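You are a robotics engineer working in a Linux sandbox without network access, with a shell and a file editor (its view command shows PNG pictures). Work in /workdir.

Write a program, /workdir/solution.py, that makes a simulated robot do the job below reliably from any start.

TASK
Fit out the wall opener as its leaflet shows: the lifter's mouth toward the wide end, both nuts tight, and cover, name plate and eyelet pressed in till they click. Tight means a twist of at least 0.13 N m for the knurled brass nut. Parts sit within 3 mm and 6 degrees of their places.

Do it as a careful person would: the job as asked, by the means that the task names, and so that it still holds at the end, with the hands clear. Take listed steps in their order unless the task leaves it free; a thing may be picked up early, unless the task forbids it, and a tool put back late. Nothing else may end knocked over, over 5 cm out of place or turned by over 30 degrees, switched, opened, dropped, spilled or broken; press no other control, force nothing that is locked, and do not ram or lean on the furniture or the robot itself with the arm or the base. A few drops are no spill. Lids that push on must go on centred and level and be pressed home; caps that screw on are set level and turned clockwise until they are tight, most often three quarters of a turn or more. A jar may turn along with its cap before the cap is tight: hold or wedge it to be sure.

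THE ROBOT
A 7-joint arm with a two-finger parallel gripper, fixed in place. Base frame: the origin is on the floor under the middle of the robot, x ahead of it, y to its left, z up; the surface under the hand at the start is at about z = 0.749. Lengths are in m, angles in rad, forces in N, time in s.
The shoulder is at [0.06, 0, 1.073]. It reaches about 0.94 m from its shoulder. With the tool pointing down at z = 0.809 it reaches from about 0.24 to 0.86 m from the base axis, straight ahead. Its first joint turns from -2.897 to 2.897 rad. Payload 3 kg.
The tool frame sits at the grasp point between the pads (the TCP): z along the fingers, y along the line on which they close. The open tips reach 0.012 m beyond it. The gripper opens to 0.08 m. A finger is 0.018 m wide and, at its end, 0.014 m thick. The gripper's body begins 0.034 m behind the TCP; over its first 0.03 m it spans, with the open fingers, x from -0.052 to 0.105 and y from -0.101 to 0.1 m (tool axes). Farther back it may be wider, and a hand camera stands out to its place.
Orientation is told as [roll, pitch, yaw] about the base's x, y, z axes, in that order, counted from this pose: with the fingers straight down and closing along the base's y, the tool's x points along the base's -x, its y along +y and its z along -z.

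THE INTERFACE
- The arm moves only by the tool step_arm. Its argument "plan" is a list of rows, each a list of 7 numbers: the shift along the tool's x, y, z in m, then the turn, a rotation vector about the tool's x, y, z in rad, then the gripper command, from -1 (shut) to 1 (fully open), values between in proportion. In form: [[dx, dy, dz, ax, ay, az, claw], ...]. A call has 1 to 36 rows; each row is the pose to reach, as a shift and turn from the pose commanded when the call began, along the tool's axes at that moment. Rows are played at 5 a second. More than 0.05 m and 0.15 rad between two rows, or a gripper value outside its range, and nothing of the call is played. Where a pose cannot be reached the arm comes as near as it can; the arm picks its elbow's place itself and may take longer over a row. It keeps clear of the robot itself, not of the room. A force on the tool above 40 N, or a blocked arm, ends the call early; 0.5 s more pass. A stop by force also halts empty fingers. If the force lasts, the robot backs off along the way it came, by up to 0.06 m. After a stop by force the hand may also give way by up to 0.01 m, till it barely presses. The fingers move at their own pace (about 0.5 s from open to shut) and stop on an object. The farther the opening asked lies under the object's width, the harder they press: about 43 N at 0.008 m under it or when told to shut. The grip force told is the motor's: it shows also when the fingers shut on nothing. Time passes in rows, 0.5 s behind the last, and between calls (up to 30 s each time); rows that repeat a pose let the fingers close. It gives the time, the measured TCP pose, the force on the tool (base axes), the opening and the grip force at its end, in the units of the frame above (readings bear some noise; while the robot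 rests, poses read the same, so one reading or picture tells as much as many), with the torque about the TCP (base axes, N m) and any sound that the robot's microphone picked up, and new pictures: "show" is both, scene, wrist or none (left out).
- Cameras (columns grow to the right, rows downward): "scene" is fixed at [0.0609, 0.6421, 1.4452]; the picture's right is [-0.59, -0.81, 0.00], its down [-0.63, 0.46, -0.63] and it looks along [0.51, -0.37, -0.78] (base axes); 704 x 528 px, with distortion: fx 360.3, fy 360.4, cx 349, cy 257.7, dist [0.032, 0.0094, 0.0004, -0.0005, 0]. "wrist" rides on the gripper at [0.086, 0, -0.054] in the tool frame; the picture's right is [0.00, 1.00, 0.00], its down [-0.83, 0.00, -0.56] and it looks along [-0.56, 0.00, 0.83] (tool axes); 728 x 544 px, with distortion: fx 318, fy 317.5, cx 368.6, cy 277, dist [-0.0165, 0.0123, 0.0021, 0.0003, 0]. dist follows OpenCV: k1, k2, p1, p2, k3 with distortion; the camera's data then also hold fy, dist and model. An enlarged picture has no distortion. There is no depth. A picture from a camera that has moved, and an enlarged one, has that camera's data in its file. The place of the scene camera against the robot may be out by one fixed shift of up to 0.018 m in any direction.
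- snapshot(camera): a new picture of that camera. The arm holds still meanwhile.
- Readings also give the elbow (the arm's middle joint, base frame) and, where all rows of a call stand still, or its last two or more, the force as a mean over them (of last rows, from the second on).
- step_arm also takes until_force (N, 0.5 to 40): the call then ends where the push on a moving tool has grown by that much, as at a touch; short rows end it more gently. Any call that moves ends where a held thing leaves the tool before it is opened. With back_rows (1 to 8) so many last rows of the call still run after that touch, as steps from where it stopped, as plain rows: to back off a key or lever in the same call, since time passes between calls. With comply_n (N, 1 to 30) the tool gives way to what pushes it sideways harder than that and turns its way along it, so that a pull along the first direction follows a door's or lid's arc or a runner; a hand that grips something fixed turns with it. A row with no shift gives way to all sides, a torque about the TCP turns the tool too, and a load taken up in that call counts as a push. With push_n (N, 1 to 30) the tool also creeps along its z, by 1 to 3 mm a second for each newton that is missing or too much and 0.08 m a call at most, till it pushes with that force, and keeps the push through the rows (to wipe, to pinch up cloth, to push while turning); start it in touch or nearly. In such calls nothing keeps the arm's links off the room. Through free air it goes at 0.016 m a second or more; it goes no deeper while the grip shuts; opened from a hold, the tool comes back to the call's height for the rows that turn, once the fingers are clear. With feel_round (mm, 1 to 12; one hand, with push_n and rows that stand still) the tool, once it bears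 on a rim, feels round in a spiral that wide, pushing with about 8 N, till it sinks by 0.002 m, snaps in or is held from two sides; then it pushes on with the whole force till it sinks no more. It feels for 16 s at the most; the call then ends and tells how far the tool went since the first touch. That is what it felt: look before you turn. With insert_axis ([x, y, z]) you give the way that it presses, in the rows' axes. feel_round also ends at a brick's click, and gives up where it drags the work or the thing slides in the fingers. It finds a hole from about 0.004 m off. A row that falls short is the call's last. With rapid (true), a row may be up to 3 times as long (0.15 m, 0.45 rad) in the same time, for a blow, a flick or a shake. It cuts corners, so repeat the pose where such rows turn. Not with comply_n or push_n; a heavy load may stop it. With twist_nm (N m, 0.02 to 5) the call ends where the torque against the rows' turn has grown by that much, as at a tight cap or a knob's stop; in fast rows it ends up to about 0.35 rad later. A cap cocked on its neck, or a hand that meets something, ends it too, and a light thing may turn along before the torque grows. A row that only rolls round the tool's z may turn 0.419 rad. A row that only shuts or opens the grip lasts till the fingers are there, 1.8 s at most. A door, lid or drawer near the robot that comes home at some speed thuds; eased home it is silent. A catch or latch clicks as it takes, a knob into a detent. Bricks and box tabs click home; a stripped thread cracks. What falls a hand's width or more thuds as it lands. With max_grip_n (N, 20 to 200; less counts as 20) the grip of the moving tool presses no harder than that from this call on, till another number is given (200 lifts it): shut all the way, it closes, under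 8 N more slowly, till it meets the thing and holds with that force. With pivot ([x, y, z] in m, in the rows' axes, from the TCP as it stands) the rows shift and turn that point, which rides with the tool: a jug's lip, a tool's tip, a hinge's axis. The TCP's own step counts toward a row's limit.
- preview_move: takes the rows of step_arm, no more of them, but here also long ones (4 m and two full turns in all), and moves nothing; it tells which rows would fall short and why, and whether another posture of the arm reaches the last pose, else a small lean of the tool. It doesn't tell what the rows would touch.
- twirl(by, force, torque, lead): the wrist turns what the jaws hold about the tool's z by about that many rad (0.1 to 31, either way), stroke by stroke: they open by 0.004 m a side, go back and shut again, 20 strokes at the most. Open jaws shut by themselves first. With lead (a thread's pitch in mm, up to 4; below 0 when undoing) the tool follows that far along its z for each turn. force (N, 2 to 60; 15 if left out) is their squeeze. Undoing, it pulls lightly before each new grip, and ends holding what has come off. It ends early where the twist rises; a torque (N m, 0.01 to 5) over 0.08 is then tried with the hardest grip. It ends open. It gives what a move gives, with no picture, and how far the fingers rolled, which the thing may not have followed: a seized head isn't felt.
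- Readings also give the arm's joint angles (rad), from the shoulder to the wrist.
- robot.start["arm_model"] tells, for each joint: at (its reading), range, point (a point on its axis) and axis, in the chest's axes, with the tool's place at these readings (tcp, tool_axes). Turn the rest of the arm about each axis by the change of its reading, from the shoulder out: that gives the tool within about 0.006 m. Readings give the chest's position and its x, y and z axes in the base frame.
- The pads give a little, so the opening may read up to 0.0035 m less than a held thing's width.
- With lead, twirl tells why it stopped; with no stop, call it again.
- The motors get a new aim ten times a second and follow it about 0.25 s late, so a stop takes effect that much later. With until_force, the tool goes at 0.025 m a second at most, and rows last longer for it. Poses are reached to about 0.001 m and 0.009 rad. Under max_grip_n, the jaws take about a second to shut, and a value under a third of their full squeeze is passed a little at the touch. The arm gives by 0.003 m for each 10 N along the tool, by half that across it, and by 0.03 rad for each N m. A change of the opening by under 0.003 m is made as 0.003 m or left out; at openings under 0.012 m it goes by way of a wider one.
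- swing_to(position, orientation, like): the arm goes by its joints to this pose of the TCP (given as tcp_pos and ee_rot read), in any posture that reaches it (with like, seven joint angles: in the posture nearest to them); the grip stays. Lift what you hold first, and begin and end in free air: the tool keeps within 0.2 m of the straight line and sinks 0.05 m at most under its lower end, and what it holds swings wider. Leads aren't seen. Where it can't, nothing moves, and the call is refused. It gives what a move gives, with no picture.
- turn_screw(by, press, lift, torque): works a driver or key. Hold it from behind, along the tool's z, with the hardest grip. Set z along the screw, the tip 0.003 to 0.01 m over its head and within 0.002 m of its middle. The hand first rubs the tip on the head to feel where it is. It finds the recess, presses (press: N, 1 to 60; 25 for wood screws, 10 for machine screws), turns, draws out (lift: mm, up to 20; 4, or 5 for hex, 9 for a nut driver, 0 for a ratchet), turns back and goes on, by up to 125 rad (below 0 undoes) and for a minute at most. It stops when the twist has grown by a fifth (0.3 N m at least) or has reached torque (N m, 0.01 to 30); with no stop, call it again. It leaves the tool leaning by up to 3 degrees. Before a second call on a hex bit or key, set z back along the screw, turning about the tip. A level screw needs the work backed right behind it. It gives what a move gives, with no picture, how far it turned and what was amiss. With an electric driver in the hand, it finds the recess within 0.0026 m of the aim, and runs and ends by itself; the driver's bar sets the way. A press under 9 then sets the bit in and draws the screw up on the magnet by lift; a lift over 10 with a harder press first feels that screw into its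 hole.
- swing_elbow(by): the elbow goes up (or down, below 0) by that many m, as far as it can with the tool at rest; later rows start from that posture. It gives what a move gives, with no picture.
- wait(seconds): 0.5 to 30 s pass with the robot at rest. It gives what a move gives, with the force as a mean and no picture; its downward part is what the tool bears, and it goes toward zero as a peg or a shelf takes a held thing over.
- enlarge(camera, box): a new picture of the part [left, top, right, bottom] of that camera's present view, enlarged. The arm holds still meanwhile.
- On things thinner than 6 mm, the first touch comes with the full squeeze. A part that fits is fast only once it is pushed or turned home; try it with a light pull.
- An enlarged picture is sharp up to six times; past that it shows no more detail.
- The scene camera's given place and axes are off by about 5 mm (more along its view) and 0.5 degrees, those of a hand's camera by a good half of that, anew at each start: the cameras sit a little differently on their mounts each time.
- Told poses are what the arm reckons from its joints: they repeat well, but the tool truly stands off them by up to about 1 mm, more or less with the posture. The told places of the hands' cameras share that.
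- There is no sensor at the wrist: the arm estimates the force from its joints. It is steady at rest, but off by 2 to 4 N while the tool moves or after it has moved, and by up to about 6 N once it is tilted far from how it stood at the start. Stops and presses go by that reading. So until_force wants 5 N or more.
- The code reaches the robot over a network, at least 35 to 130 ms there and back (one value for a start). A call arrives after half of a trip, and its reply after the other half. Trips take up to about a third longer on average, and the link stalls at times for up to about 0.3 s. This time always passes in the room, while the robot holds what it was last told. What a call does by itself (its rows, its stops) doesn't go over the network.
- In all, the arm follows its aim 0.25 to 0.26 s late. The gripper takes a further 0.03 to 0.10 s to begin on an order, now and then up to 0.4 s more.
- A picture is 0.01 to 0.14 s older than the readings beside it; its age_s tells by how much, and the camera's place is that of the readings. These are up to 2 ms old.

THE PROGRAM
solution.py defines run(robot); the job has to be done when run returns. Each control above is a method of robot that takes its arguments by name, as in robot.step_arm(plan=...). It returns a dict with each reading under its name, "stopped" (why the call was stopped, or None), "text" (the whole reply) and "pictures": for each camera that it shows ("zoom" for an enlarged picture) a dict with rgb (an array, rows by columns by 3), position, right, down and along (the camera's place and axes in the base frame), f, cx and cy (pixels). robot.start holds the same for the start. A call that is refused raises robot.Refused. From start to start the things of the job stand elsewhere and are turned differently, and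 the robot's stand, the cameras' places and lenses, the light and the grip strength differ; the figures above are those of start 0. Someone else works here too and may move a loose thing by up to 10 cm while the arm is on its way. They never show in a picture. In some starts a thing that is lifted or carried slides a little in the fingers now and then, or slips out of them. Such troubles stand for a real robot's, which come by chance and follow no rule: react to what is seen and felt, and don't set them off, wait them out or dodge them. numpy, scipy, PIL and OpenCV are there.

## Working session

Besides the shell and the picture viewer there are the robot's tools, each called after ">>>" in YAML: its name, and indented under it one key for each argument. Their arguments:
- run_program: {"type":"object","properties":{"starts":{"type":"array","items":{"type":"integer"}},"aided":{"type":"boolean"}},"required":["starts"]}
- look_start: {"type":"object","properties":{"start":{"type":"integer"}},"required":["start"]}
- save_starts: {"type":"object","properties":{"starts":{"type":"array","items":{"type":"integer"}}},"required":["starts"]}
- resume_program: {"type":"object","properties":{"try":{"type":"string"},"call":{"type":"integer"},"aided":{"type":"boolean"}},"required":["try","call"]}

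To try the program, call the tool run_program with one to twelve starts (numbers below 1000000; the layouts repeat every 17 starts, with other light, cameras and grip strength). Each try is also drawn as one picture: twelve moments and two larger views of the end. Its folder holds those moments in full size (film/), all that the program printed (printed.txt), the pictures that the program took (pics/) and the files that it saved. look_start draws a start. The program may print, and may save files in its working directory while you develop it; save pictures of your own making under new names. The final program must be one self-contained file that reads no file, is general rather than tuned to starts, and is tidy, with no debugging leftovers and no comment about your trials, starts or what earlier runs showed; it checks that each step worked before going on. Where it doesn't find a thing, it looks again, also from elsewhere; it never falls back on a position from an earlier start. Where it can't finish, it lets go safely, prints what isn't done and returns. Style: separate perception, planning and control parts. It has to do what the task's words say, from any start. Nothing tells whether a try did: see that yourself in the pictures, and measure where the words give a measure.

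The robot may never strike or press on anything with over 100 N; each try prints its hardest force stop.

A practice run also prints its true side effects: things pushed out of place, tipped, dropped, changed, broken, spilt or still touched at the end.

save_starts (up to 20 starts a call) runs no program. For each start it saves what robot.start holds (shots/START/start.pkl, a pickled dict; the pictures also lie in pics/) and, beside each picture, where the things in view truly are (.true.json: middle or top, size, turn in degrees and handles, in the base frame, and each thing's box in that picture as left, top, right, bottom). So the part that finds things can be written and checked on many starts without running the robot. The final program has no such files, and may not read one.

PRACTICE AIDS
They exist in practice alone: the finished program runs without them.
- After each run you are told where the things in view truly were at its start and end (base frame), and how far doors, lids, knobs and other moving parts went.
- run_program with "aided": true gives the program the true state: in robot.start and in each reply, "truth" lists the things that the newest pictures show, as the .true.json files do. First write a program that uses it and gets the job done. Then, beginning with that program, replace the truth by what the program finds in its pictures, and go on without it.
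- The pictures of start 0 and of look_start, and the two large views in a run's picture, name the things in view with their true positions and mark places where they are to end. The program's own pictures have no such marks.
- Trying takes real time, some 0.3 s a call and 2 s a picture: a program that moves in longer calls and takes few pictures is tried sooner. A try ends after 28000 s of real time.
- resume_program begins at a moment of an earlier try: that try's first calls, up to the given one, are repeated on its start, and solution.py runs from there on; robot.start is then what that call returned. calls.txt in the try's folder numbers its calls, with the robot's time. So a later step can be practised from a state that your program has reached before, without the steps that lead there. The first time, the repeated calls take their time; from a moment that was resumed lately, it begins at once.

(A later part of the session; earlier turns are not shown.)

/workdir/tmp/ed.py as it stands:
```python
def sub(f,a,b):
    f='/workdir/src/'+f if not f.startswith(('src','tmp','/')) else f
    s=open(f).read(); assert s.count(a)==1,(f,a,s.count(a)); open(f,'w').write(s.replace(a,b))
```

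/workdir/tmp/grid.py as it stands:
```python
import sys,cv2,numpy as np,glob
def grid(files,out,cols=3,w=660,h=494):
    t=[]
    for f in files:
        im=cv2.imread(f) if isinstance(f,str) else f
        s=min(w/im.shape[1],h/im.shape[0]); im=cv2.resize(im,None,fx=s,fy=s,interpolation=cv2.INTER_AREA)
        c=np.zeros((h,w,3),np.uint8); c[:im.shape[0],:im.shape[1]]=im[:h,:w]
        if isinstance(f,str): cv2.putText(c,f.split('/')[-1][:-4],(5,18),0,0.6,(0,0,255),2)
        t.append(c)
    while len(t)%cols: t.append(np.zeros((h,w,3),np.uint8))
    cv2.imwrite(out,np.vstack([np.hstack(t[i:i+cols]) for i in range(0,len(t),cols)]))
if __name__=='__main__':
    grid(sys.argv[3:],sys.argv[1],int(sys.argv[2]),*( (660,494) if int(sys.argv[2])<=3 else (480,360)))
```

```bash
cd /workdir; cat final.sh; ./final.sh; python tmp/unused.py; wc -l solution.py src/*; ls
```

```text
#!/bin/bash
cd /workdir
python - <<'PY'
import glob,re
doc=open('tmp/docstring.txt').read()
body=''.join(open(f).read() for f in sorted(glob.glob('src/[a-y]_*.py')))
body=''.join(l for l in body.splitlines(True) if '#DEV' not in l)
body=re.sub(r'\n+(# =+\n# )',r'\n\n\n\1',body)
body=re.sub(r'\n{4,}','\n\n\n',body)
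body=re.sub(r'([^\n=])\n\n?(?=(def|class|@)[^\n]*\n)',lambda m:m.group(0) if m.string[m.string.rfind('\n',0,m.start()+1)+1]=='@' else m.group(1)+'\n\n\n',body)
open('solution.py','w').write(doc+body.rstrip('\n')+'\n')
PY
python -m py_compile solution.py && awk 'length>110 {print FILENAME": "FNR": "length}' solution.py; wc solution.py; md5sum solution.py
solution.py: 857: 112
  2158  12662 105308 solution.py
31ea976c0836fab07d759fdca65b0a5b  solution.py
unused ['_', '__init__', '__post_init__']
undefined []
  2158 solution.py
   188 src/a_geometry.py
   141 src/b_models.py
   180 src/c_view.py
    24 src/d_scan.py
    48 src/e_stereo.py
   226 src/f_parts.py
    56 src/g_eyes.py
   181 src/h_bench.py
   113 src/m_kinematics.py
    80 src/n_terrain.py
   315 src/o_planner.py
   118 src/p_arm.py
   500 src/q_job.py
  4328 total
__pycache__
build.sh
final.sh
pics
runs
shots
solution.py
src
start0
tmp
```

```bash
cd /workdir; cat tmp/docstring.txt; cat src/q_job.py
```

```text
"""Fits out the wall opener in the leaflet's order: magnet, cover, name plate, eyelet, lifter, two nuts.

Perception fits edge models of the plaque and the parts to the cameras' pictures. Planning chooses grips,
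leans and routes against a height map and the arm's reach. Control moves the hand, seats parts by touch,
listens for their clicks and turns the nuts till the twist rises. Each step is checked, and after a
setback the part is looked for again, stood upright if need be, and the step is repeated.
"""



# ======================================================================================
# The job
# ======================================================================================

class Fitter:
    """Carries out the leaflet's steps.

    `kind`, `grip` and `held` tell what is in the fingers, how, and its pose in the hand's frame;
    `upset` are the kinds of parts that may no longer stand upright;
    `dragged` tells how the last part was dislodged."""

    STATIONS = [(0.2, -0.11), (0.0, -0.11), (-0.2, -0.11)]
    EYE_HEIGHT, SAFE_HEIGHT, HOVER = 0.38, 0.2, 0.04
    TOUCH, PRESSES = 7, (18, 32)
    NUT_SQUEEZE, NUT_TWIST = 35, 0.17
    PLAIN, FAIR = 0.58, 0.44
    ATTEMPTS = 9

    def __init__(self, robot):
        self.arm = Arm(robot)
        self.eyes = Eyes(robot, self.arm)
        self.bench = Bench()
        self.kind = self.grip = self.held = None
        self.upset = set()
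        self.dragged = False

    def planner(self, target=None):
        return Planner(self.arm.kinematics, self.bench.terrain(target))

    # ---- Looking around ----

    def travel(self, goal):
        """Take the empty hand to a pose over the top of everything."""
        arm, safe = self.arm, self.bench.table() + self.SAFE_HEIGHT
        if arm.pose[2, 3] < safe - 5 * MM:
            arm.move(raised(arm.pose, safe - arm.pose[2, 3]), 0.04)
        above = raised(goal, max(0.0, safe - goal[2, 3]))
        arrived = arm.swing(above) or arm.move(above)
        if not arrived or (goal[2, 3] < safe and not arm.move(goal, 0.04)):
            raise Setback("the arm did not get to its place")

    def look_from(self, point, pitch, winding):
        """Aim the camera at a point, with the hand turned by these degrees; tells whether it can."""
        kinematics = self.arm.kinematics
        hand = pose_of(yaw=kinematics.azimuth(pose_of(point)) + winding * DEG, pitch=pitch * DEG)
        hand[:3, 3] = point - apply(hand @ self.eyes.mount, (0, 0, self.EYE_HEIGHT))
        if kinematics.slack(hand) < 0.03 or kinematics.posture(hand) is None:
            return False
        self.travel(hand)
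        if self.arm.opening < FULL_OPENING - MM:
            self.arm.set_opening(FULL_OPENING)
        return True

    def overlook(self, point):
        """Put the camera high over a point; tells whether it can."""
        return any(self.look_from(point, pitch, winding)
                   for pitch in (34, 24, 12, 0) for winding in (0, 180, 90, -90))

    def stations(self, tried=0):
        """Points along the front of the jig to look down on, a little elsewhere at each further try."""
        aside = 0.02 * np.array([np.cos(2.4 * tried), np.sin(2.4 * tried)]) * (tried > 0)
        return [apply(self.bench.plaque, (*(station + aside), -PLAQUE_HEIGHT)) for station in self.STATIONS]

    def find_plaque(self, tried):
        """Find the plaque with the scene camera and, where that leaves doubt, by looking over the bench."""
        bench, ahead = self.bench, self.arm.kinematics.azimuth(self.arm.pose)
        guesses = [bench.guess_plaque(self.eyes.scene())]
        for bearing in sorted(np.arange(-70, 71, 35) * DEG, key=lambda bearing: abs(bearing - ahead)):
            doubt = tried or max(score for score, _ in guesses) < 0.55
            with contextlib.suppress(Setback):
                if doubt and self.overlook(apply(pose_of(yaw=bearing), (0.6, 0, bench.table()))):
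                    guesses.append(bench.guess_plaque(self.eyes.snapshot()))
        log('guess', [(round(float(a), 2), b[:3, 3].round(3).tolist(), round(yaw_of(b) / DEG)) for a, b in guesses])  #DEV
        _, bench.plaque = max(guesses[tried % 2:] or guesses, key=lambda guess: guess[0])
        self.survey(tried)

    def survey(self, tried):
        """Measure the plaque, the parts and all that stands near them, by three views from each station."""
        arm, bench, shots = self.arm, self.bench, []
        for station in self.stations(tried):
            if not self.eyes.is_calibrated and self.overlook(station):
                self.eyes.calibrate()
        for station in self.stations(tried):
            if self.overlook(station):
                centre = arm.aim
                shots.append([self.eyes.snapshot(bench.fitted())])
                for bearing in arm.kinematics.azimuth(centre) + np.array([135, -135]) * DEG:
                    arm.move(shifted(centre, 0.035 * np.array([np.cos(bearing), np.sin(bearing), 0])))
                    shots[-1].append(self.eyes.snapshot(bench.fitted()))
        views = sum(shots, [])
        correction = bench.measure_plaque(views, inverse(self.eyes.mount)[:3, 3]) if views else None
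        if correction is None:
            raise Setback("the plaque is not in sight")
        self.eyes.mount = self.eyes.mount @ correction
        for view in views:
            view.pose = view.pose @ correction
        middles = sorted(views[::3], key=lambda view: flat_distance(view.pose, bench.plaque))
        bench.note_standing(shots, [sighting for view in middles for sighting in bench.note_parts(view)])

    def lookouts(self, kind):
        """Points over which to look for a part: where it was last seen, and then all the stations."""
        known = [other for other in self.bench.loose if other.kind is kind]
        known.sort(key=lambda other: -other.score)
        return [other.pose[:3, 3] for other in known[:2]] + self.stations()

    def locate(self, seat):
        """Find a loose part for a seat; one that may have been upset is first studied from all sides."""
        searches, points = [self.find_standing, self.find_lying], self.lookouts(seat.kind)
        self.bench.doubtful = []
        for search in searches[::-1] if seat.kind in self.upset else searches:
            found = search(seat, points)
            if found:
                return found
        if self.bench.doubtful and seat.kind in self.upset:
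            self.dislodge(max(self.bench.doubtful, key=lambda sighting: sighting.score))
        raise Setback(f"no {seat.kind.name} can be made out")

    def find_standing(self, seat, points):
        """Look over the points for a part that plainly stands upright."""
        for _ in filter(self.overlook, points):
            for sighting in self.bench.note_parts(self.eyes.snapshot(self.bench.fitted())):
                found = sighting.kind is seat.kind and self.inspect(sighting, 5 * MM, self.PLAIN)
                if found:
                    return found
        return None

    def find_lying(self, seat, points):
        """Look over the points for a part that may lie in any way."""
        studied = []
        for point in filter(self.overlook, points):
            view = self.eyes.snapshot()
            self.bench.note_parts(view)
            for place in self.bench.suspects(view, seat.kind, point):
                if all(np.linalg.norm(place - other) > 10 * MM for other in studied):
                    studied.append(place)
                    found = self.study(seat, place + seat.kind.middle)
                    if found:
                        return found
        return None

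    def inspect(self, sighting, span, least):
        """Take a close look for a standing part within the span of where it was seen."""
        view = self.eyes.zoom(sighting.middle, sighting.kind.radius + span + 8 * MM, self.bench.fitted())
        return self.bench.confirm(view, sighting, span, least)

    def study(self, seat, middle):
        """Look at a point from above and from three sides for a part that may lie in any way."""
        views, radius = [], seat.kind.radius + 25 * MM
        if self.overlook(middle):
            views.append(self.eyes.zoom(middle, radius, self.bench.fitted()))
        for side in (120, 0, -120):
            if any(self.look_from(middle, pitch, side + turn)
                   for pitch, turn in itertools.product((-4, 6, 16), (0, -25, 25, -50, 50, -70, 70))):
                views.append(self.eyes.zoom(middle, radius, self.bench.fitted()))
        return self.bench.identify(views, seat, middle, self.FAIR) if len(views) > 2 else None

    # ---- Taking and carrying ----

    def take(self, seat):
        """Grip the part for a seat; returns its transfer and whether that ends at the seat."""
        bench, kind = self.bench, seat.kind
        sighting = self.locate(seat)
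        if sighting.tumbled:
            transfer = self.planner(sighting).righting(kind, bench.plaque, sighting.pose)
            if transfer.place is None:
                self.dislodge(sighting)
                raise Setback(f"the tumbled {kind.name} cannot be reached")
            log('PLAN right', seat.name, transfer.grip, round(transfer.cost, 1), 'lean', round(np.arcsin(-transfer.pick[2, 0]) / DEG), round(np.arcsin(-transfer.place[2, 0]) / DEG), 'tilt', round(tilt_of(sighting.pose) / DEG), round(tilt_of(transfer.place @ inverse(transfer.pick) @ sighting.pose) / DEG))  #DEV
            self.hover_over(transfer.pick, transfer.grip.opening)
            self.grasp(sighting, transfer.grip, transfer.pick)
            return transfer, False
        for _ in range(3):
            transfer, direct = self.planner(sighting).next_transfer(seat, bench.plaque, sighting.pose)
            if transfer.grip is None:
                self.dislodge(sighting)
                raise Setback(f"the {kind.name} cannot be reached")
            log('PLAN', seat.name, direct, transfer.grip, round(transfer.cost, 1), 'lean', round(np.arcsin(-transfer.pick[2, 0]) / DEG))  #DEV
            self.hover_over(transfer.pick, transfer.grip.opening)
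            planned, sighting = sighting, self.inspect(sighting, 12 * MM, self.FAIR)
            if sighting is None:
                raise Setback(f"the {kind.name} is no longer where it was")
            change = sighting.pose @ inverse(planned.pose)
            if flat_distance(sighting.pose, planned.pose) < 5 * MM and abs(yaw_of(change)) < 5 * DEG:
                self.grasp(sighting, transfer.grip, change @ transfer.pick)
                return transfer, direct
        raise Setback(f"the {kind.name} does not stay in its place")

    def grasp(self, sighting, grip, pick):
        arm, kind = self.arm, sighting.kind
        depth = np.ptp(apply(sighting.pose, kind.corners)[:, 2]) + 3 * MM
        arm.move(raised(pick, depth), 0.01)
        if arm.push(depth, 9) and arm.pose[2, 3] > pick[2, 3] + 2.5 * MM:
            raise Setback(f"the fingers met something beside the {kind.name}")
        arm.relax()
        arm.set_opening(0.0)
        if abs(arm.gap - grip.width + 1.5 * MM) > (7 if sighting.tumbled else 3.5) * MM:
            arm.set_opening(grip.opening)
            raise Setback(f"the fingers did not close on the {kind.name}")
        self.kind, self.grip = kind, replace(grip, width=min(grip.width, arm.gap + 2 * MM))
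        self.held = inverse(raised(pick, arm.pose[2, 3] - pick[2, 3])) @ sighting.pose
        self.bench.forget(sighting)

    def dislodge(self, sighting):
        """Move a part that cannot be gripped as it lies toward free ground with the shut fingers:
        by turns they drag on its top and push it from behind."""
        arm, bench, kind = self.arm, self.bench, sighting.kind
        corners = apply(sighting.pose, kind.corners)
        top = np.r_[sighting.middle[:2], corners[:, 2].max() + 1 * MM]
        shift = self.planner(sighting).way_out(kind, bench.plaque, top)
        log('PRINT dislodge', kind.name, top.round(3), shift.round(3), self.dragged)  #DEV
        bench.forget(sighting)
        bench.note_left(kind, shifted(sighting.pose, shift))
        planner, self.dragged = self.planner(), not self.dragged
        if self.dragged:
            self.hover_over(planner.fingertips_at(top), 0.0)
            if arm.push(self.HOVER + top[2] - bench.table(), 6):
                arm.bear_down(path(arm.aim, shifted(arm.aim, shift), 0.0, 2.5 * MM), 5)
        else:
            back = -unit(shift) * (((top - corners) @ unit(shift)).max() + 18 * MM)
            self.hover_over(planner.fingertips_at(np.r_[(top + back)[:2], top[2] + 15 * MM]), 0.0)
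            poses = planner.skim(arm.aim, shift - back)
            if not arm.push(arm.aim[2, 3] - poses[0][2, 3], 6):
                arm.play(poses, until_force=15)

    def check_hold(self):
        if self.arm.gap < self.grip.width - 6 * MM:
            self.bench.note_left(self.kind, self.arm.pose @ self.held)
            self.held = None
            raise Setback(f"the {self.kind.name} slipped out of the fingers")

    def held_height(self):
        """How high the held part's underside is over the plaque's top."""
        return self.bench.height(self.arm.pose @ self.held)

    def carry(self, goal):
        """Lift the held part as little as will do and take it to the hand pose `goal`."""
        arm = self.arm
        load = apply(self.held, np.vstack([solid.points for solid in self.kind.shape.solids]))
        route = self.planner().route(arm.aim, goal, arm.turn_to(goal), self.grip.width, load)
        up, down = path(arm.aim, route[0], 0.0, 0.015), path(route[-1], goal, 0.0, 0.015)
        arrived = arm.play(up + route + down + [goal])
        self.check_hold()
        if not arrived:
            raise Setback(f"the arm was stopped while it carried the {self.kind.name}")

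    def let_go(self, opening):
        self.arm.relax()
        self.arm.set_opening(opening)
        self.held = None
        self.arm.rise(self.HOVER)

    def set_down(self, drop):
        """Lower the held part by `drop` at most, till it stands, and leave it there."""
        self.arm.push(drop, 6)
        self.check_hold()
        self.bench.note_left(self.kind, self.arm.pose @ self.held)
        self.let_go(self.grip.opening)

    def park(self, place):
        """Stand the held part on the bench at the hand pose `place`."""
        self.carry(raised(place, 12 * MM))
        self.set_down(14 * MM)

    def free_hand(self):
        """Put down whatever is held, on a free spot if one can be reached, and lift the hand clear."""
        arm, plaque = self.arm, self.bench.plaque
        with contextlib.suppress(Setback):
            if self.held is not None:
                place = self.planner().parking(self.kind, plaque, arm.pose, self.held, self.grip.opening)
                if place is not None:
                    self.park(place)
        with contextlib.suppress(Setback):
            if self.held is not None:
                self.set_down(self.held_height() + PLAQUE_HEIGHT + 2 * MM)
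            self.let_go(arm.gap + 7 * MM if arm.opening < arm.gap - 2 * MM else arm.opening)

    # ---- Seating ----

    def line_up(self, seat):
        """Bring the held part to hover over its seat, by pictures that show both."""
        arm, bench, kind = self.arm, self.bench, seat.kind
        hover = max(seat.mouth, 0) + Planner.HEADROOM
        for _ in range(5):
            part = arm.pose @ self.held
            radius = max(55 * MM, kind.radius + 15 * MM)
            view = self.eyes.zoom(apply(part, (0, 0, -6 * MM)), radius, bench.fitted())
            part, support = find_held(view, kind, arm.pose, part)
            if support < 0.45 or not bench.follow_plaque(view, (kind.shape, part)):
                raise Setback(f"the {kind.name} and its seat cannot be made out")
            self.held = inverse(arm.pose) @ part
            goal = seat.pose(bench.plaque, hover)
            spins = np.array([0, -8, 8, -20, 20, -40, 40]) * DEG
            yaws = yaw_of(part) + spins if kind.is_round else [yaw_of(goal)]
            goals = [pose_of(goal[:3, 3], yaw) @ inverse(self.held) for yaw in yaws]
            miss = twist_of(inverse(goals[0]) @ arm.pose)
            near = np.linalg.norm(miss[:3]) < 3.5 * MM and np.abs(miss[3:]).max() < 3 * DEG
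            planner = None if near else self.planner()
            goal = next((goal for goal in goals
                         if near or planner.allows(raised(goal, seat.mouth - hover), self.grip.width)), None)
            if goal is None:
                raise Setback(f"the {kind.name} has slid too far in the fingers")
            arm.move(goal, 0.01)
            self.check_hold()
            if near:
                return
        raise Setback(f"the {kind.name} does not stay put in the fingers")

    def enter(self, seat):
        """Lower the held part into its seat, feeling round for the way in where it meets the rim."""
        arm, kind = self.arm, seat.kind
        end = seat.mouth if kind is MAGNET else seat.home - 4 * MM
        inside = seat.mouth + {MAGNET: 2, NUT: 0.5}.get(kind, -2.5) * MM
        for _ in range(3):
            self.line_up(seat)
            arm.push(self.held_height() - end, self.TOUCH)
            log('depth', round(self.held_height() * 1e3, 1), int(arm.clicked))  #DEV
            at_rim = -3 * MM < self.held_height() - seat.mouth < 2.5 * MM
            felt = at_rim and not arm.clicked and kind is not MAGNET and arm.feel_round(9)
            log('felt', felt, round(self.held_height() * 1e3, 1), int(arm.clicked)) if at_rim else 0  #DEV
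            self.check_hold()
            if felt or arm.clicked or self.held_height() < inside:
                return
            arm.rise(max(seat.mouth, 0) + Planner.HEADROOM - self.held_height(), 0.01)
            self.check_hold()
        raise Setback(f"the {seat.name} did not go into its seat")

    def press(self):
        """Press down, harder each time, till a click has been heard."""
        for force in self.PRESSES:
            if not self.arm.clicked:
                self.arm.push(22 * MM, force)
                log('pressed', force, round(self.arm.pose[2, 3] * 1e3, 1), int(self.arm.clicked))  #DEV

    def place(self, seat):
        """Fetch a seat's part, by way of a new grip where that is needed, and put it in."""
        arm = self.arm
        arm.clicked = False
        for _ in range(5):
            transfer, direct = self.take(seat)
            if direct:
                break
            self.park(transfer.place)
        else:
            raise Setback(f"no grip was found that can seat the {seat.name}")
        hover = max(seat.mouth, 0) + Planner.HEADROOM
        self.carry(raised(transfer.place, hover - self.bench.height(transfer.place @ self.held)))
        self.enter(seat)
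        if seat.clicks:
            self.press()
        elif seat.kind is LIFTER:
            arm.push(max(0.0, self.held_height()) + 6 * MM, 12)
        elif seat.kind is NUT:
            axis = pose_of((arm.aim @ self.held)[:3, 3])
            arm.turn_about(axis, self.planner().free_turn(arm.aim, axis))
        self.let_go(STROKE_OPENING if seat.kind is NUT else self.grip.opening)

    # ---- Checking and finishing ----

    def examine(self, seat):
        """The pose of the part in the seat under the hand, or None if the seat is empty."""
        bench, kind = self.bench, seat.kind
        middle = seat.pose(bench.plaque, seat.home + kind.height / 2)[:3, 3]
        view = self.eyes.zoom(middle, max(60 * MM, kind.radius + 25 * MM), bench.fitted())
        if not bench.follow_plaque(view, (kind.shape, seat.pose(bench.plaque, seat.home))):
            raise Setback("the plaque is not where it was")
        return bench.find_at(view, seat)

    def hover_over(self, hand, opening):
        """Take the empty hand to hover over a planned pose."""
        if hand is None:
            raise Setback("the hand cannot get there")
        self.travel(raised(hand, self.HOVER))
        self.arm.set_opening(opening)

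    def poke(self, seat):
        """Press the part in a seat down with the tips of the shut fingers."""
        arm = self.arm
        self.hover_over(self.planner().fingertips_on(seat, self.bench.plaque), 0.0)
        arm.push(self.HOVER + 4 * MM, self.TOUCH)
        if seat.clicks:
            self.press()
        else:
            arm.feel_round(9)
        arm.rise(self.HOVER)
        arm.set_opening(2 * seat.kind.inner_radius + 20 * MM)

    def run_down(self, axis, stroke, height):
        """Turn a nut down from a height over its home; tells whether it was then felt to be tight.

        The fingers squeeze so that they slip on the knurl at about twice the twist asked for.
        The arm's sense of twist is noisy, so it has to stop several strokes; and as such a
        stop jerks the nut back a little, plain strokes come last."""
        arm = self.arm

        def turn(height, **options):
            start = raised(stroke.start, max(height, 0.0))
            if not arm.regrip(start, axis, self.NUT_SQUEEZE) or arm.gap < 15 * MM:
                raise Setback("the fingers lost the nut")
            arm.turn_about(axis, stroke.angle, **options)

        for level in np.arange(height, -NUT_PITCH, -NUT_PITCH * stroke.angle / (2 * np.pi)):
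            turn(level)
        stops, felt = [], False
        while not felt and len(stops) * stroke.angle < 4 * np.pi:
            turn(0.0, twist_nm=self.NUT_TWIST)
            stops.append("torque" in arm.stopped)
            log('test', int(stops[-1]))  #DEV
            felt = sum(stops[-3:]) == 3 or sum(stops) == 5
        turn(0.0)
        turn(0.0)
        return felt

    def tighten(self, seat):
        """Take hold of the nut on a stud and turn it till it is tight: till that is felt or,
        if the nut was seen to be down already, till the fingers have slipped on it for three turns."""
        arm, bench = self.arm, self.bench
        planned = seat.pose(bench.plaque, seat.home)
        stroke = self.planner().best_stroke(planned)
        self.hover_over(stroke and stroke.start, STROKE_OPENING)
        nut = self.examine(seat)
        if nut is None:
            raise Setback(f"the {seat.name} is not on its stud")
        axis = seat.pose(bench.plaque, seat.home)
        start = axis @ inverse(planned) @ stroke.start
        left = np.clip(bench.height(nut) - seat.home, 0, 7 * MM)
        arm.move(raised(start, left + 16 * MM), 0.01)
        if arm.push(16 * MM, 9):
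            raise Setback(f"the fingers met something beside the {seat.name}")
        felt = self.run_down(axis, replace(stroke, start=start), left)
        self.let_go(STROKE_OPENING)
        if not felt and left > 1.5 * NUT_PITCH:
            raise Setback(f"the {seat.name} was not felt to come tight")

    def take_out(self, seat, part):
        """Lift out a part that lies in its seat upside down, and leave it on the bench to be turned over."""
        planner, kind = self.planner(), seat.kind
        transfer = planner.transfer(kind, planner.holder(kind, part), planner.seater(seat, self.bench.plaque))
        self.hover_over(transfer.pick, transfer.grip and transfer.grip.opening)
        self.grasp(Sighting(kind, part), transfer.grip, transfer.pick)
        self.free_hand()
        self.bench.tops[kind] = -UP

    def fit(self, seat, tried):
        """One attempt at a step of the leaflet, going on from what earlier attempts have left."""
        arm, bench, part = self.arm, self.bench, None
        if tried % 3 == 2:
            self.survey(tried)
        if tried:
            self.upset.add(seat.kind)
            self.hover_over(self.planner().fingertips_on(seat, bench.plaque), FULL_OPENING)
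            part = self.examine(seat)
        if part is None or (tried > 2 and not bench.is_inside(seat, part)):
            self.place(seat)
            part = self.examine(seat)
        if seat.clicks and arm.clicked:
            return
        if part is None:
            raise Setback(f"the {seat.name} is not in its seat")
        if seat.kind is NUT:
            self.tighten(seat)
        elif seat.clicks or not bench.is_home(seat, part):
            self.poke(seat)
        else:
            return
        part = self.examine(seat)
        if seat.clicks and arm.clicked:
            return
        if part is None or not bench.is_home(seat, part):
            raise Setback(f"the {seat.name} is not all the way home")
        if seat.clicks:
            if tried and not seat.kind.shows_top:
                self.take_out(seat, part)
            raise Setback(f"the {seat.name} did not click")

    def persist(self, step, *arguments):
        """Try a step till it works, freeing the hand after each setback; tells whether it did."""
        for tried in range(self.ATTEMPTS):
            try:
                step(*arguments, tried)
                return True
            except (Setback, self.arm.robot.Refused, np.linalg.LinAlgError) as setback:
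                print(f"Setback: {setback}.")
                self.free_hand()
        return False


def run(robot):
    fitter = Fitter(robot)
    if fitter.persist(fitter.find_plaque):
        for seat in LEAFLET:
            if not fitter.persist(fitter.fit, seat):
                break
            fitter.bench.seated.append(seat)
    with contextlib.suppress(Setback):
        fitter.overlook(fitter.bench.plaque[:3, 3])
        fitter.eyes.snapshot()  #DEV
    left = [seat.name for seat in LEAFLET if seat not in fitter.bench.seated]
    print(f"Not done: {', '.join(left)}." if left else "The wall opener is fitted out.")
```

```bash
cd /workdir; sed -n 850,862p solution.py; cat src/h_bench.py | head -80
```

```text
        return self.view(self.enlarged(centre + around[[0, 1, 3, 4]]), blockers)

    @property
    def is_calibrated(self):
        return self.mount_support > 0.85

    def calibrate(self):
        """Find the camera's place on the hand from the open fingers, if they are clearer to see than before."""
        marks = FINGER_MARKS.rims[:, :3]
        picture = self.enlarged(apply(self.arm.pose, np.vstack([marks * 1.25, marks * 0.8])))
        view = View(picture, self.told_mount)
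        poses = [pose_of((0, 0, z)) for z in np.arange(-MOUNT_ERROR, MOUNT_ERROR, 0.7 * MM)]
        shifts = shift_grid(np.eye(3)[:2], [MOUNT_ERROR] * 2, 0.7 * MM)


# ======================================================================================
# Perception: what is known of the workplace
# ======================================================================================

ROUGH_BENCH_HEIGHT = 0.741


class Bench:
    """The plaque, the parts and whatever else stands about.

    `loose` are sightings of parts and `doubtful` poor ones; `seated` are the seats that are done;
    `standing` are points on other things; `left_at` and `tops` tell where a kind of part last left
    the fingers and which way its top then faced."""

    def __init__(self):
        self.plaque = pose_of((0, 0, ROUGH_BENCH_HEIGHT + PLAQUE_HEIGHT))
        self.colour = None
        self.standing = np.empty((0, 3))
        self.loose = []
        self.seated = []
        self.left_at, self.tops = {}, {}
        self.doubtful = []

    def table(self):
        return self.plaque[2, 3] - PLAQUE_HEIGHT

    def fitted(self):
        """The (shape, pose) pairs of the parts that are on the plaque."""
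        return [(seat.kind.shape, seat.pose(self.plaque, seat.home)) for seat in self.seated]

    def guess_plaque(self, view):
        """How well a view shows the plaque, and at which rough pose."""
        plane, yaws = pose_of((0, 0, self.plaque[2, 3])), np.arange(0, 360, 4) * DEG
        return scan(view, PLAQUE.rims, plane, (-0.1, 1.0, -0.95, 0.95), 3 * MM, yaws)

    def measure_plaque(self, views, pivot):
        """Find the plaque's pose from overhead views, and with it how the camera is turned about a pivot
        in its own frame. Returns that correction to the camera's pose, or None without a plaque."""
        def correction(values):
            return pose_of(pivot) @ twist_pose(np.r_[0, 0, 0, values[6:]]) @ pose_of(-pivot)

        def local(values, view):
            return inverse(view.pose @ correction(values)) @ pose @ twist_pose(values)

        nearest = min(views, key=lambda view: flat_distance(view.pose, self.plaque))
        poses = [self.plaque @ pose_of(yaw=yaw) for yaw in np.arange(-6, 7) * DEG]
        pose, _ = search_pose(nearest, PLAQUE, poses, shift_grid(np.eye(3)[:2], [0.07] * 2, 2 * MM), 2 * MM)
        values, support = fit_edges(views, PLAQUE, local, [5 * MM] * 3 + [0, 0, 0.03] + [AIM_ERROR] * 3,
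                                    np.array([6, 4, 3, 2, 1.5, 1.2, 1]) * MM)
        log('plaque', (pose @ twist_pose(values))[:3, 3].round(4), round(yaw_of(pose @ twist_pose(values)) / DEG, 2), (values[6:] / DEG).round(2), round(support, 2))  #DEV
        if support < 0.45:
            return None
        self.plaque = pose @ twist_pose(values)
        return correction(values)

    def follow_plaque(self, view, blocker):
        """Measure the plaque from close by, as it has play in its jig; tells whether it is there."""
        view.blockers.append(blocker)
        pose, support = fit_pose([view], PLAQUE, self.plaque, [1.5 * MM, 1.5 * MM, 0.3 * MM, 0, 0, 0.005],
                                 np.r_[3 * MM, 2 * MM, FINE_REACHES])
        view.blockers.pop()
        log('follow', (twist_of(inverse(self.plaque) @ pose) * 1e3).round(2), round(support, 2))  #DEV
        if support > 0.3:
            self.plaque = pose
        return support > 0.3

    def note_parts(self, view):
        """Bring the loose parts up to date with an overhead view; returns those seen in it."""
        colour = bench_colour(view, self.plaque)
        self.colour = self.colour if colour is None else colour
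        kinds = dict.fromkeys(seat.kind for seat in LEAFLET if seat not in self.seated)
        seen = [sighting for sighting in find_parts(view, self.plaque, kinds, self.colour)
                if all(flat_distance(sighting.pose, pose) > 12 * MM for _, pose in self.fitted())]
        log('seen', [(s.kind.name, s.pose[:3, 3].round(3).tolist(), round(float(s.score), 2)) for s in seen])  #DEV
        self.loose = seen + [old for old in self.loose if not in_full_view(view, old)
                             and not any(overlap(old, new) for new in seen)]
        return seen
```

```bash
cd /workdir; python - <<'E'
exec(open('tmp/ed.py').read())
sub('g_eyes.py',"Find the camera's place on the hand from the open fingers, if they are clearer to see than before.","Find the camera's place on the hand from the open fingers, if they show better than before.")
E
./final.sh; python tmp/unused.py; cp solution.py tmp/final_056.py; rm -rf tmp/src_056; cp -r src tmp/src_056; cat src/g_eyes.py
```

```text
  2158  12660 105301 solution.py
06abbd57a06effa9ba9c9638c828ba94  solution.py
unused ['_', '__init__', '__post_init__']
undefined []


AIM_ERROR = 0.3 * DEG
MOUNT_ERROR = 16 * MM


class Eyes:
    """Takes pictures with the hand camera, whose place on the hand it checks against the fingers."""

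    def __init__(self, robot, arm):
        self.robot, self.arm = robot, arm
        self.lens = robot.start["pictures"]["wrist"]
        self.told_mount = self.mount = inverse(arm.pose) @ told_pose(self.lens)
        self.mount_support = 0.0

    def view(self, picture, blockers):
        hand = self.arm.pose
        return View(picture, hand @ self.mount, [(finger_shape(self.arm.gap), hand), *blockers])

    def scene(self):
        picture = self.robot.snapshot(camera="scene")["pictures"]["scene"]
        return View(picture, told_pose(picture))

    def snapshot(self, blockers=()):
        return self.view(self.robot.snapshot(camera="wrist")["pictures"]["wrist"], blockers)

    def enlarged(self, points):
        """An enlarged picture that takes in these points."""
        whole = View(self.lens, self.arm.pose @ self.mount)
        size = np.array(whole.rgb.shape[1::-1])
        pixels = np.clip(whole.project(points), 0, size)
        half = size / 2 * np.clip((np.ptp(pixels, axis=0) / size).max(), 1 / 6, 1)
        middle = np.clip((pixels.min(0) + pixels.max(0)) / 2, half, size - half)
        box = np.r_[middle - half, middle + half].round().astype(int).tolist()
        return self.robot.enlarge(camera="wrist", box=box)["pictures"]["zoom"]

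    def zoom(self, centre, radius, blockers=()):
        around = radius * np.vstack([np.eye(3), -np.eye(3)]) @ (self.arm.pose @ self.mount)[:3, :3].T
        return self.view(self.enlarged(centre + around[[0, 1, 3, 4]]), blockers)

    @property
    def is_calibrated(self):
        return self.mount_support > 0.85

    def calibrate(self):
        """Find the camera's place on the hand from the open fingers, if they show better than before."""
        marks = FINGER_MARKS.rims[:, :3]
        picture = self.enlarged(apply(self.arm.pose, np.vstack([marks * 1.25, marks * 0.8])))
        view = View(picture, self.told_mount)
        poses = [pose_of((0, 0, z)) for z in np.arange(-MOUNT_ERROR, MOUNT_ERROR, 0.7 * MM)]
        shifts = shift_grid(np.eye(3)[:2], [MOUNT_ERROR] * 2, 0.7 * MM)
        fingers, _ = search_pose(view, FINGER_MARKS, poses, shifts, 0.7 * MM)
        fingers, support = fit_pose([view], FINGER_MARKS, fingers, [2 * MM] * 3 + [AIM_ERROR] * 3)
        log('mount', (fingers[:3, 3] * 1e3).round(1), round(support, 2))  #DEV
        if support > max(self.mount_support, 0.6):
            self.mount, self.mount_support = inverse(fingers) @ self.told_mount, support
```

>>> run_program:
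  starts: [263,212,290,301,302,303]

```text
start 263: the program ran to its end; ended at 1108 s after 453 calls; force stops 0; side effects: none; picture: runs/056_start263/film.png
truly, at the start (base frame, m): pot magnet middle [0.459, 0.448, 0.745], turned -115.0 degrees; hooded iron lifter middle [0.465, 0.544, 0.752], turned -92.0 degrees; walnut magnet cover middle [0.408, 0.389, 0.748], turned -162.0 degrees; green name plate middle [0.496, 0.381, 0.747], turned -145.0 degrees; brass hanging eyelet middle [0.433, 0.681, 0.748], turned 23.0 degrees; knurled brass nut middle [0.478, 0.725, 0.748], turned -24.0 degrees; knurled brass nut middle [0.387, 0.461, 0.748], turned 47.0 degrees
truly, at the end (base frame, m): hooded iron lifter middle [0.63, 0.597, 0.781], turned -91.0 degrees; walnut magnet cover middle [0.629, 0.508, 0.772], turned -168.0 degrees; green name plate middle [0.629, 0.452, 0.771], turned -91.0 degrees; brass hanging eyelet middle [0.631, 0.677, 0.769], turned 82.0 degrees; knurled brass nut middle [0.63, 0.632, 0.783], turned -41.0 degrees; knurled brass nut middle [0.63, 0.56, 0.783], turned 15.0 degrees; opener plaque middle [0.63, 0.56, 0.766], turned -90.0 degrees; caddy end panel middle [0.485, 0.305, 0.808], turned 0.0 degrees; caddy cross divider middle [0.665, 0.305, 0.779], turned 0.0 degrees; leaflet middle [0.881, 0.562, 0.873], turned -92.0 degrees; caddy end panel middle [0.643, 0.26, 0.808], turned 0.0 degrees; caddy cross divider middle [0.463, 0.26, 0.779], turned 0.0 degrees; pine slat middle [0.55, 0.215, 0.758], turned -90.0 degrees
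truly, parts that move: brown carton right bottom flap turns from 90 (shut) to 0 (open) degrees: -0 at the start, -0 to -0 on the way, -0 at the end; brown carton right wall turns from 90 (shut) to 0 (open) degrees: 2 at the start, 2 to 2 on the way, 2 at the end; brown carton right top flap turns from 90 (shut) to 0 (open) degrees: -0 at the start, -0 to -0 on the way, -0 at the end
Setback: the lifter is no longer where it was.
The wall opener is fitted out.

start 212: the program ran to its end; ended at 1075 s after 429 calls; force stops 0; side effects: none; picture: runs/056_start212/film.png
truly, at the start (base frame, m): pot magnet middle [0.459, 0.448, 0.745], turned -115.0 degrees; hooded iron lifter middle [0.465, 0.545, 0.752], turned -92.0 degrees; walnut magnet cover middle [0.408, 0.389, 0.748], turned -162.0 degrees; green name plate middle [0.496, 0.381, 0.747], turned -145.0 degrees; brass hanging eyelet middle [0.433, 0.681, 0.748], turned 23.0 degrees; knurled brass nut middle [0.478, 0.725, 0.748], turned -24.0 degrees; knurled brass nut middle [0.387, 0.462, 0.748], turned 47.0 degrees
truly, at the end (base frame, m): hooded iron lifter middle [0.63, 0.596, 0.781], turned -91.0 degrees; walnut magnet cover middle [0.63, 0.507, 0.772], turned -168.0 degrees; green name plate middle [0.63, 0.451, 0.771], turned -90.0 degrees; brass hanging eyelet middle [0.63, 0.676, 0.769], turned 70.0 degrees; knurled brass nut middle [0.63, 0.631, 0.783], turned -41.0 degrees; knurled brass nut middle [0.63, 0.559, 0.783], turned 17.0 degrees; opener plaque middle [0.63, 0.559, 0.766], turned -90.0 degrees; caddy end panel middle [0.485, 0.305, 0.808], turned 0.0 degrees; caddy cross divider middle [0.665, 0.305, 0.779], turned 0.0 degrees; leaflet middle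 [0.881, 0.562, 0.873], turned -92.0 degrees; caddy end panel middle [0.643, 0.26, 0.808], turned 0.0 degrees; caddy cross divider middle [0.463, 0.26, 0.779], turned 0.0 degrees; pine slat middle [0.55, 0.216, 0.758], turned -90.0 degrees
truly, parts that move: brown carton right bottom flap turns from 90 (shut) to 0 (open) degrees: -0 at the start, -0 to -0 on the way, -0 at the end; brown carton right wall turns from 90 (shut) to 0 (open) degrees: 2 at the start, 2 to 2 on the way, 2 at the end; brown carton right top flap turns from 90 (shut) to 0 (open) degrees: -0 at the start, -0 to -0 on the way, -0 at the end
The wall opener is fitted out.

start 290: the program ran to its end; ended at 955 s after 406 calls; force stops 0; side effects: none; picture: runs/056_start290/film.png
truly, at the start (base frame, m): pot magnet middle [0.563, 0.623, 0.745], turned -34.0 degrees; hooded iron lifter middle [0.364, 0.464, 0.752], turned 94.0 degrees; walnut magnet cover middle [0.303, 0.205, 0.748], turned -74.0 degrees; green name plate middle [0.313, 0.357, 0.747], turned -136.0 degrees; brass hanging eyelet middle [0.375, 0.341, 0.748], turned -110.0 degrees; knurled brass nut middle [0.288, 0.267, 0.748], turned 139.0 degrees; knurled brass nut middle [0.383, 0.215, 0.748], turned 27.0 degrees; opener plaque middle [0.53, 0.41, 0.766], turned -90.0 degrees; caddy end panel middle [0.385, 0.155, 0.808], turned 0.0 degrees; blue fixings pack middle [0.335, 0.73, 0.755], turned -95.0 degrees; caddy cross divider middle [0.363, 0.11, 0.779], turned 0.0 degrees; cherry pocket opener middle [0.435, 0.775, 0.749], turned -87.0 degrees; caddy cross divider middle [0.565, 0.155, 0.779], turned 0.0 degrees; caddy end panel middle [0.543, 0.11, 0.808], turned 0.0 degrees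; round balm tin middle [0.335, 0.815, 0.754], turned -90.0 degrees; shipping label middle [0.555, 0.79, 0.815], turned -90.0 degrees
truly, at the end (base frame, m): hooded iron lifter middle [0.53, 0.446, 0.781], turned -91.0 degrees; walnut magnet cover middle [0.529, 0.357, 0.772], turned -79.0 degrees; green name plate middle [0.529, 0.301, 0.771], turned -90.0 degrees; brass hanging eyelet middle [0.529, 0.526, 0.769], turned -101.0 degrees; knurled brass nut middle [0.529, 0.409, 0.783], turned 168.0 degrees; knurled brass nut middle [0.529, 0.481, 0.783], turned 176.0 degrees; opener plaque middle [0.529, 0.409, 0.766], turned -90.0 degrees; caddy end panel middle [0.385, 0.155, 0.808], turned 0.0 degrees; caddy cross divider middle [0.565, 0.155, 0.779], turned 0.0 degrees; caddy end panel middle [0.543, 0.11, 0.808], turned 0.0 degrees; leaflet middle [0.802, 0.411, 0.873], turned -91.0 degrees; caddy cross divider middle [0.363, 0.11, 0.779], turned 0.0 degrees; pine slat middle [0.45, 0.065, 0.758], turned -90.0 degrees
truly, parts that move: brown carton right top flap turns from 90 (shut) to 0 (open) degrees: -0 at the start, -0 to -0 on the way, -0 at the end; brown carton right wall turns from 90 (shut) to 0 (open) degrees: 2 at the start, 2 to 2 on the way, 2 at the end
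The wall opener is fitted out.

start 301: the program ran to its end; ended at 1022 s after 427 calls; force stops 0; side effects: none; picture: runs/056_start301/film.png
truly, at the start (base frame, m): pot magnet middle [0.531, 0.406, 0.745], turned 61.0 degrees; hooded iron lifter middle [0.326, 0.463, 0.752], turned 89.0 degrees; walnut magnet cover middle [0.55, 0.48, 0.748], turned -23.0 degrees; green name plate middle [0.248, 0.454, 0.747], turned 69.0 degrees; brass hanging eyelet middle [0.24, 0.565, 0.748], turned 107.0 degrees; knurled brass nut middle [0.478, 0.506, 0.748], turned 69.0 degrees; knurled brass nut middle [0.472, 0.46, 0.748], turned -39.0 degrees; round balm tin middle [0.035, 0.435, 0.754], turned 0.0 degrees; blue fixings pack middle [0.12, 0.435, 0.755], turned -5.0 degrees; shipping label middle [0.06, 0.655, 0.815], turned 0.0 degrees; cherry pocket opener middle [0.075, 0.535, 0.749], turned 3.0 degrees; label feeder middle [0.06, 0.681, 0.777], turned 0.0 degrees; brown carton right bottom flap middle [-0.11, 0.46, 0.744], turned to -0.0 degrees (shut 90.0, open 0.0); brown carton right wall middle [-0.11, 0.54, 0.744], turned to 2.0 degrees (shut 90.0, open 0.0); brown carton back bottom flap middle [-0.145, 0.456, 0.751], turned to 0.0 degrees (shut 90.0, open 0.0); brown carton back wall middle [-0.145, 0.54, 0.751], turned to 178.0 degrees (shut 90.0, open 0.0)
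truly, at the end (base frame, m): hooded iron lifter middle [0.404, 0.629, 0.781], turned 0.0 degrees; walnut magnet cover middle [0.492, 0.629, 0.772], turned -11.0 degrees; green name plate middle [0.548, 0.629, 0.771], turned 0.0 degrees; brass hanging eyelet middle [0.323, 0.629, 0.769], turned 103.0 degrees; knurled brass nut middle [0.368, 0.629, 0.783], turned -30.0 degrees; knurled brass nut middle [0.44, 0.629, 0.783], turned -145.0 degrees; opener plaque middle [0.44, 0.629, 0.766], turned 0.0 degrees; leaflet middle [0.44, 0.899, 0.873], turned 0.0 degrees; caddy end panel middle [0.695, 0.485, 0.808], turned 90.0 degrees; caddy cross divider middle [0.695, 0.665, 0.779], turned 90.0 degrees; caddy end panel middle [0.74, 0.643, 0.808], turned 90.0 degrees; caddy cross divider middle [0.74, 0.463, 0.779], turned 90.0 degrees; shipping label middle [0.06, 0.655, 0.815], turned 0.0 degrees
truly, parts that move: brown carton right bottom flap turns from 90 (shut) to 0 (open) degrees: -0 at the start, -0 to -0 on the way, -0 at the end; brown carton right wall turns from 90 (shut) to 0 (open) degrees: 2 at the start, 2 to 2 on the way, 2 at the end; brown carton back bottom flap turns from 90 (shut) to 0 (open) degrees: 0 at the start, 0 to 0 on the way, 0 at the end; brown carton back wall turns from 90 (shut) to 0 (open) degrees: 178 at the start, 178 to 178 on the way, 178 at the end; brown carton right top flap turns from 90 (shut) to 0 (open) degrees: -0 at the start, -0 to -0 on the way, -0 at the end
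Setback: the name plate is no longer where it was.
The wall opener is fitted out.

start 302: the program ran to its end; ended at 1175 s after 522 calls; force stops 0; side effects: none; picture: runs/056_start302/film.png
truly, at the start (base frame, m): pot magnet middle [0.412, 0.443, 0.745], turned 53.0 degrees; hooded iron lifter middle [0.514, 0.712, 0.752], turned -2.0 degrees; walnut magnet cover middle [0.365, 0.359, 0.748], turned -34.0 degrees; green name plate middle [0.39, 0.517, 0.747], turned 32.0 degrees; brass hanging eyelet middle [0.457, 0.586, 0.748], turned 90.0 degrees; knurled brass nut middle [0.374, 0.581, 0.748], turned 118.0 degrees; knurled brass nut middle [0.329, 0.518, 0.748], turned -2.0 degrees; caddy end panel middle [0.435, 0.255, 0.808], turned 0.0 degrees; caddy cross divider middle [0.413, 0.21, 0.779], turned 0.0 degrees; opener plaque middle [0.58, 0.51, 0.766], turned -90.0 degrees; caddy end panel middle [0.593, 0.21, 0.808], turned 0.0 degrees; caddy cross divider middle [0.615, 0.255, 0.779], turned 0.0 degrees; pine slat middle [0.5, 0.165, 0.758], turned -90.0 degrees; pine slat middle [0.5, 0.128, 0.758], turned -90.0 degrees; pine slat middle [0.5, 0.09, 0.758], turned -90.0 degrees
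truly, at the end (base frame, m): hooded iron lifter middle [0.58, 0.546, 0.781], turned -91.0 degrees; walnut magnet cover middle [0.579, 0.458, 0.772], turned -51.0 degrees; green name plate middle [0.579, 0.402, 0.771], turned -90.0 degrees; brass hanging eyelet middle [0.58, 0.627, 0.769], turned 159.0 degrees; knurled brass nut middle [0.58, 0.51, 0.783], turned 48.0 degrees; knurled brass nut middle [0.58, 0.582, 0.783], turned -20.0 degrees; opener plaque middle [0.58, 0.51, 0.766], turned -90.0 degrees; caddy end panel middle [0.435, 0.255, 0.808], turned 0.0 degrees; caddy cross divider middle [0.615, 0.255, 0.779], turned 0.0 degrees; caddy end panel middle [0.593, 0.21, 0.808], turned 0.0 degrees; leaflet middle [0.851, 0.508, 0.873], turned -90.0 degrees; caddy cross divider middle [0.413, 0.21, 0.779], turned 0.0 degrees; pine slat middle [0.5, 0.165, 0.758], turned -90.0 degrees
truly, parts that move: brown carton right wall turns from 90 (shut) to 0 (open) degrees: 2 at the start, 2 to 2 on the way, 2 at the end; brown carton right top flap turns from 90 (shut) to 0 (open) degrees: -0 at the start, -0 to -0 on the way, -0 at the end; brown carton right bottom flap turns from 90 (shut) to 0 (open) degrees: -0 at the start, -0 to -0 on the way, -0 at the end; brown carton back bottom flap turns from 90 (shut) to 0 (open) degrees: 0 at the start, 0 to 0 on the way, 0 at the end
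Setback: the magnet slipped out of the fingers.
Setback: the cover is no longer where it was.
Setback: the lifter slipped out of the fingers.
Setback: the nut slipped out of the fingers.
The wall opener is fitted out.

start 303: the program ran to its end; ended at 953 s after 404 calls; force stops 0; side effects: none; picture: runs/056_start303/film.png
truly, at the start (base frame, m): pot magnet middle [0.342, 0.405, 0.745], turned -112.0 degrees; hooded iron lifter middle [0.303, 0.56, 0.752], turned 70.0 degrees; walnut magnet cover middle [0.435, 0.253, 0.748], turned -135.0 degrees; green name plate middle [0.393, 0.469, 0.747], turned -128.0 degrees; brass hanging eyelet middle [0.303, 0.273, 0.748], turned -158.0 degrees; knurled brass nut middle [0.379, 0.573, 0.748], turned -80.0 degrees; knurled brass nut middle [0.327, 0.334, 0.748], turned 45.0 degrees; caddy end panel middle [0.385, 0.205, 0.808], turned 0.0 degrees; caddy end panel middle [0.543, 0.16, 0.808], turned 0.0 degrees; caddy cross divider middle [0.363, 0.16, 0.779], turned 0.0 degrees; pine slat middle [0.45, 0.115, 0.758], turned -90.0 degrees; pine slat middle [0.45, 0.078, 0.758], turned -90.0 degrees; pine slat middle [0.45, 0.04, 0.758], turned -90.0 degrees; caddy cross divider middle [0.565, 0.205, 0.779], turned 0.0 degrees; walnut slat middle [0.45, 0.003, 0.758], turned -90.0 degrees; walnut slat middle [0.45, -0.035, 0.758], turned -90.0 degrees
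truly, at the end (base frame, m): hooded iron lifter middle [0.53, 0.497, 0.781], turned -92.0 degrees; walnut magnet cover middle [0.529, 0.408, 0.772], turned -86.0 degrees; green name plate middle [0.529, 0.352, 0.771], turned -91.0 degrees; brass hanging eyelet middle [0.531, 0.577, 0.769], turned -155.0 degrees; knurled brass nut middle [0.53, 0.46, 0.783], turned -114.0 degrees; knurled brass nut middle [0.53, 0.532, 0.783], turned 26.0 degrees; opener plaque middle [0.53, 0.46, 0.766], turned -91.0 degrees; caddy end panel middle [0.385, 0.205, 0.808], turned 0.0 degrees; caddy cross divider middle [0.565, 0.205, 0.779], turned 0.0 degrees; caddy end panel middle [0.543, 0.16, 0.808], turned 0.0 degrees; leaflet middle [0.795, 0.47, 0.873], turned -90.0 degrees; caddy cross divider middle [0.363, 0.16, 0.779], turned 0.0 degrees; pine slat middle [0.45, 0.115, 0.758], turned -90.0 degrees
Setback: the cover slipped out of the fingers.
The wall opener is fitted out.
```

```bash
cd /workdir; cat tmp/ends.py; python tmp/ends.py '056_*'
```

```text
import sys,glob,cv2,numpy as np
sys.path.insert(0,'/workdir/tmp')
from grid import grid
ims=[]
for r in sorted(sum([glob.glob(f'/workdir/runs/{p}') for p in sys.argv[1:]],[])):
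    im=cv2.imread(r+'/film.png')[600:1000,692:1228].copy()
    fs=sorted(glob.glob(r+'/film/*'))
    w=[f for f in fs if 'wrist' in f or 'hand' in f]
    if w: im=cv2.imread(w[-1])
    h,wd=im.shape[:2]; im=im[int(h*.2):int(h*.8),int(wd*.2):int(wd*.8)].copy()
    cv2.putText(im,r.split('start')[1],(4,22),0,.7,(0,0,255),2); ims.append(im)
grid(ims,'/workdir/tmp/o.png',4,440,330)
```

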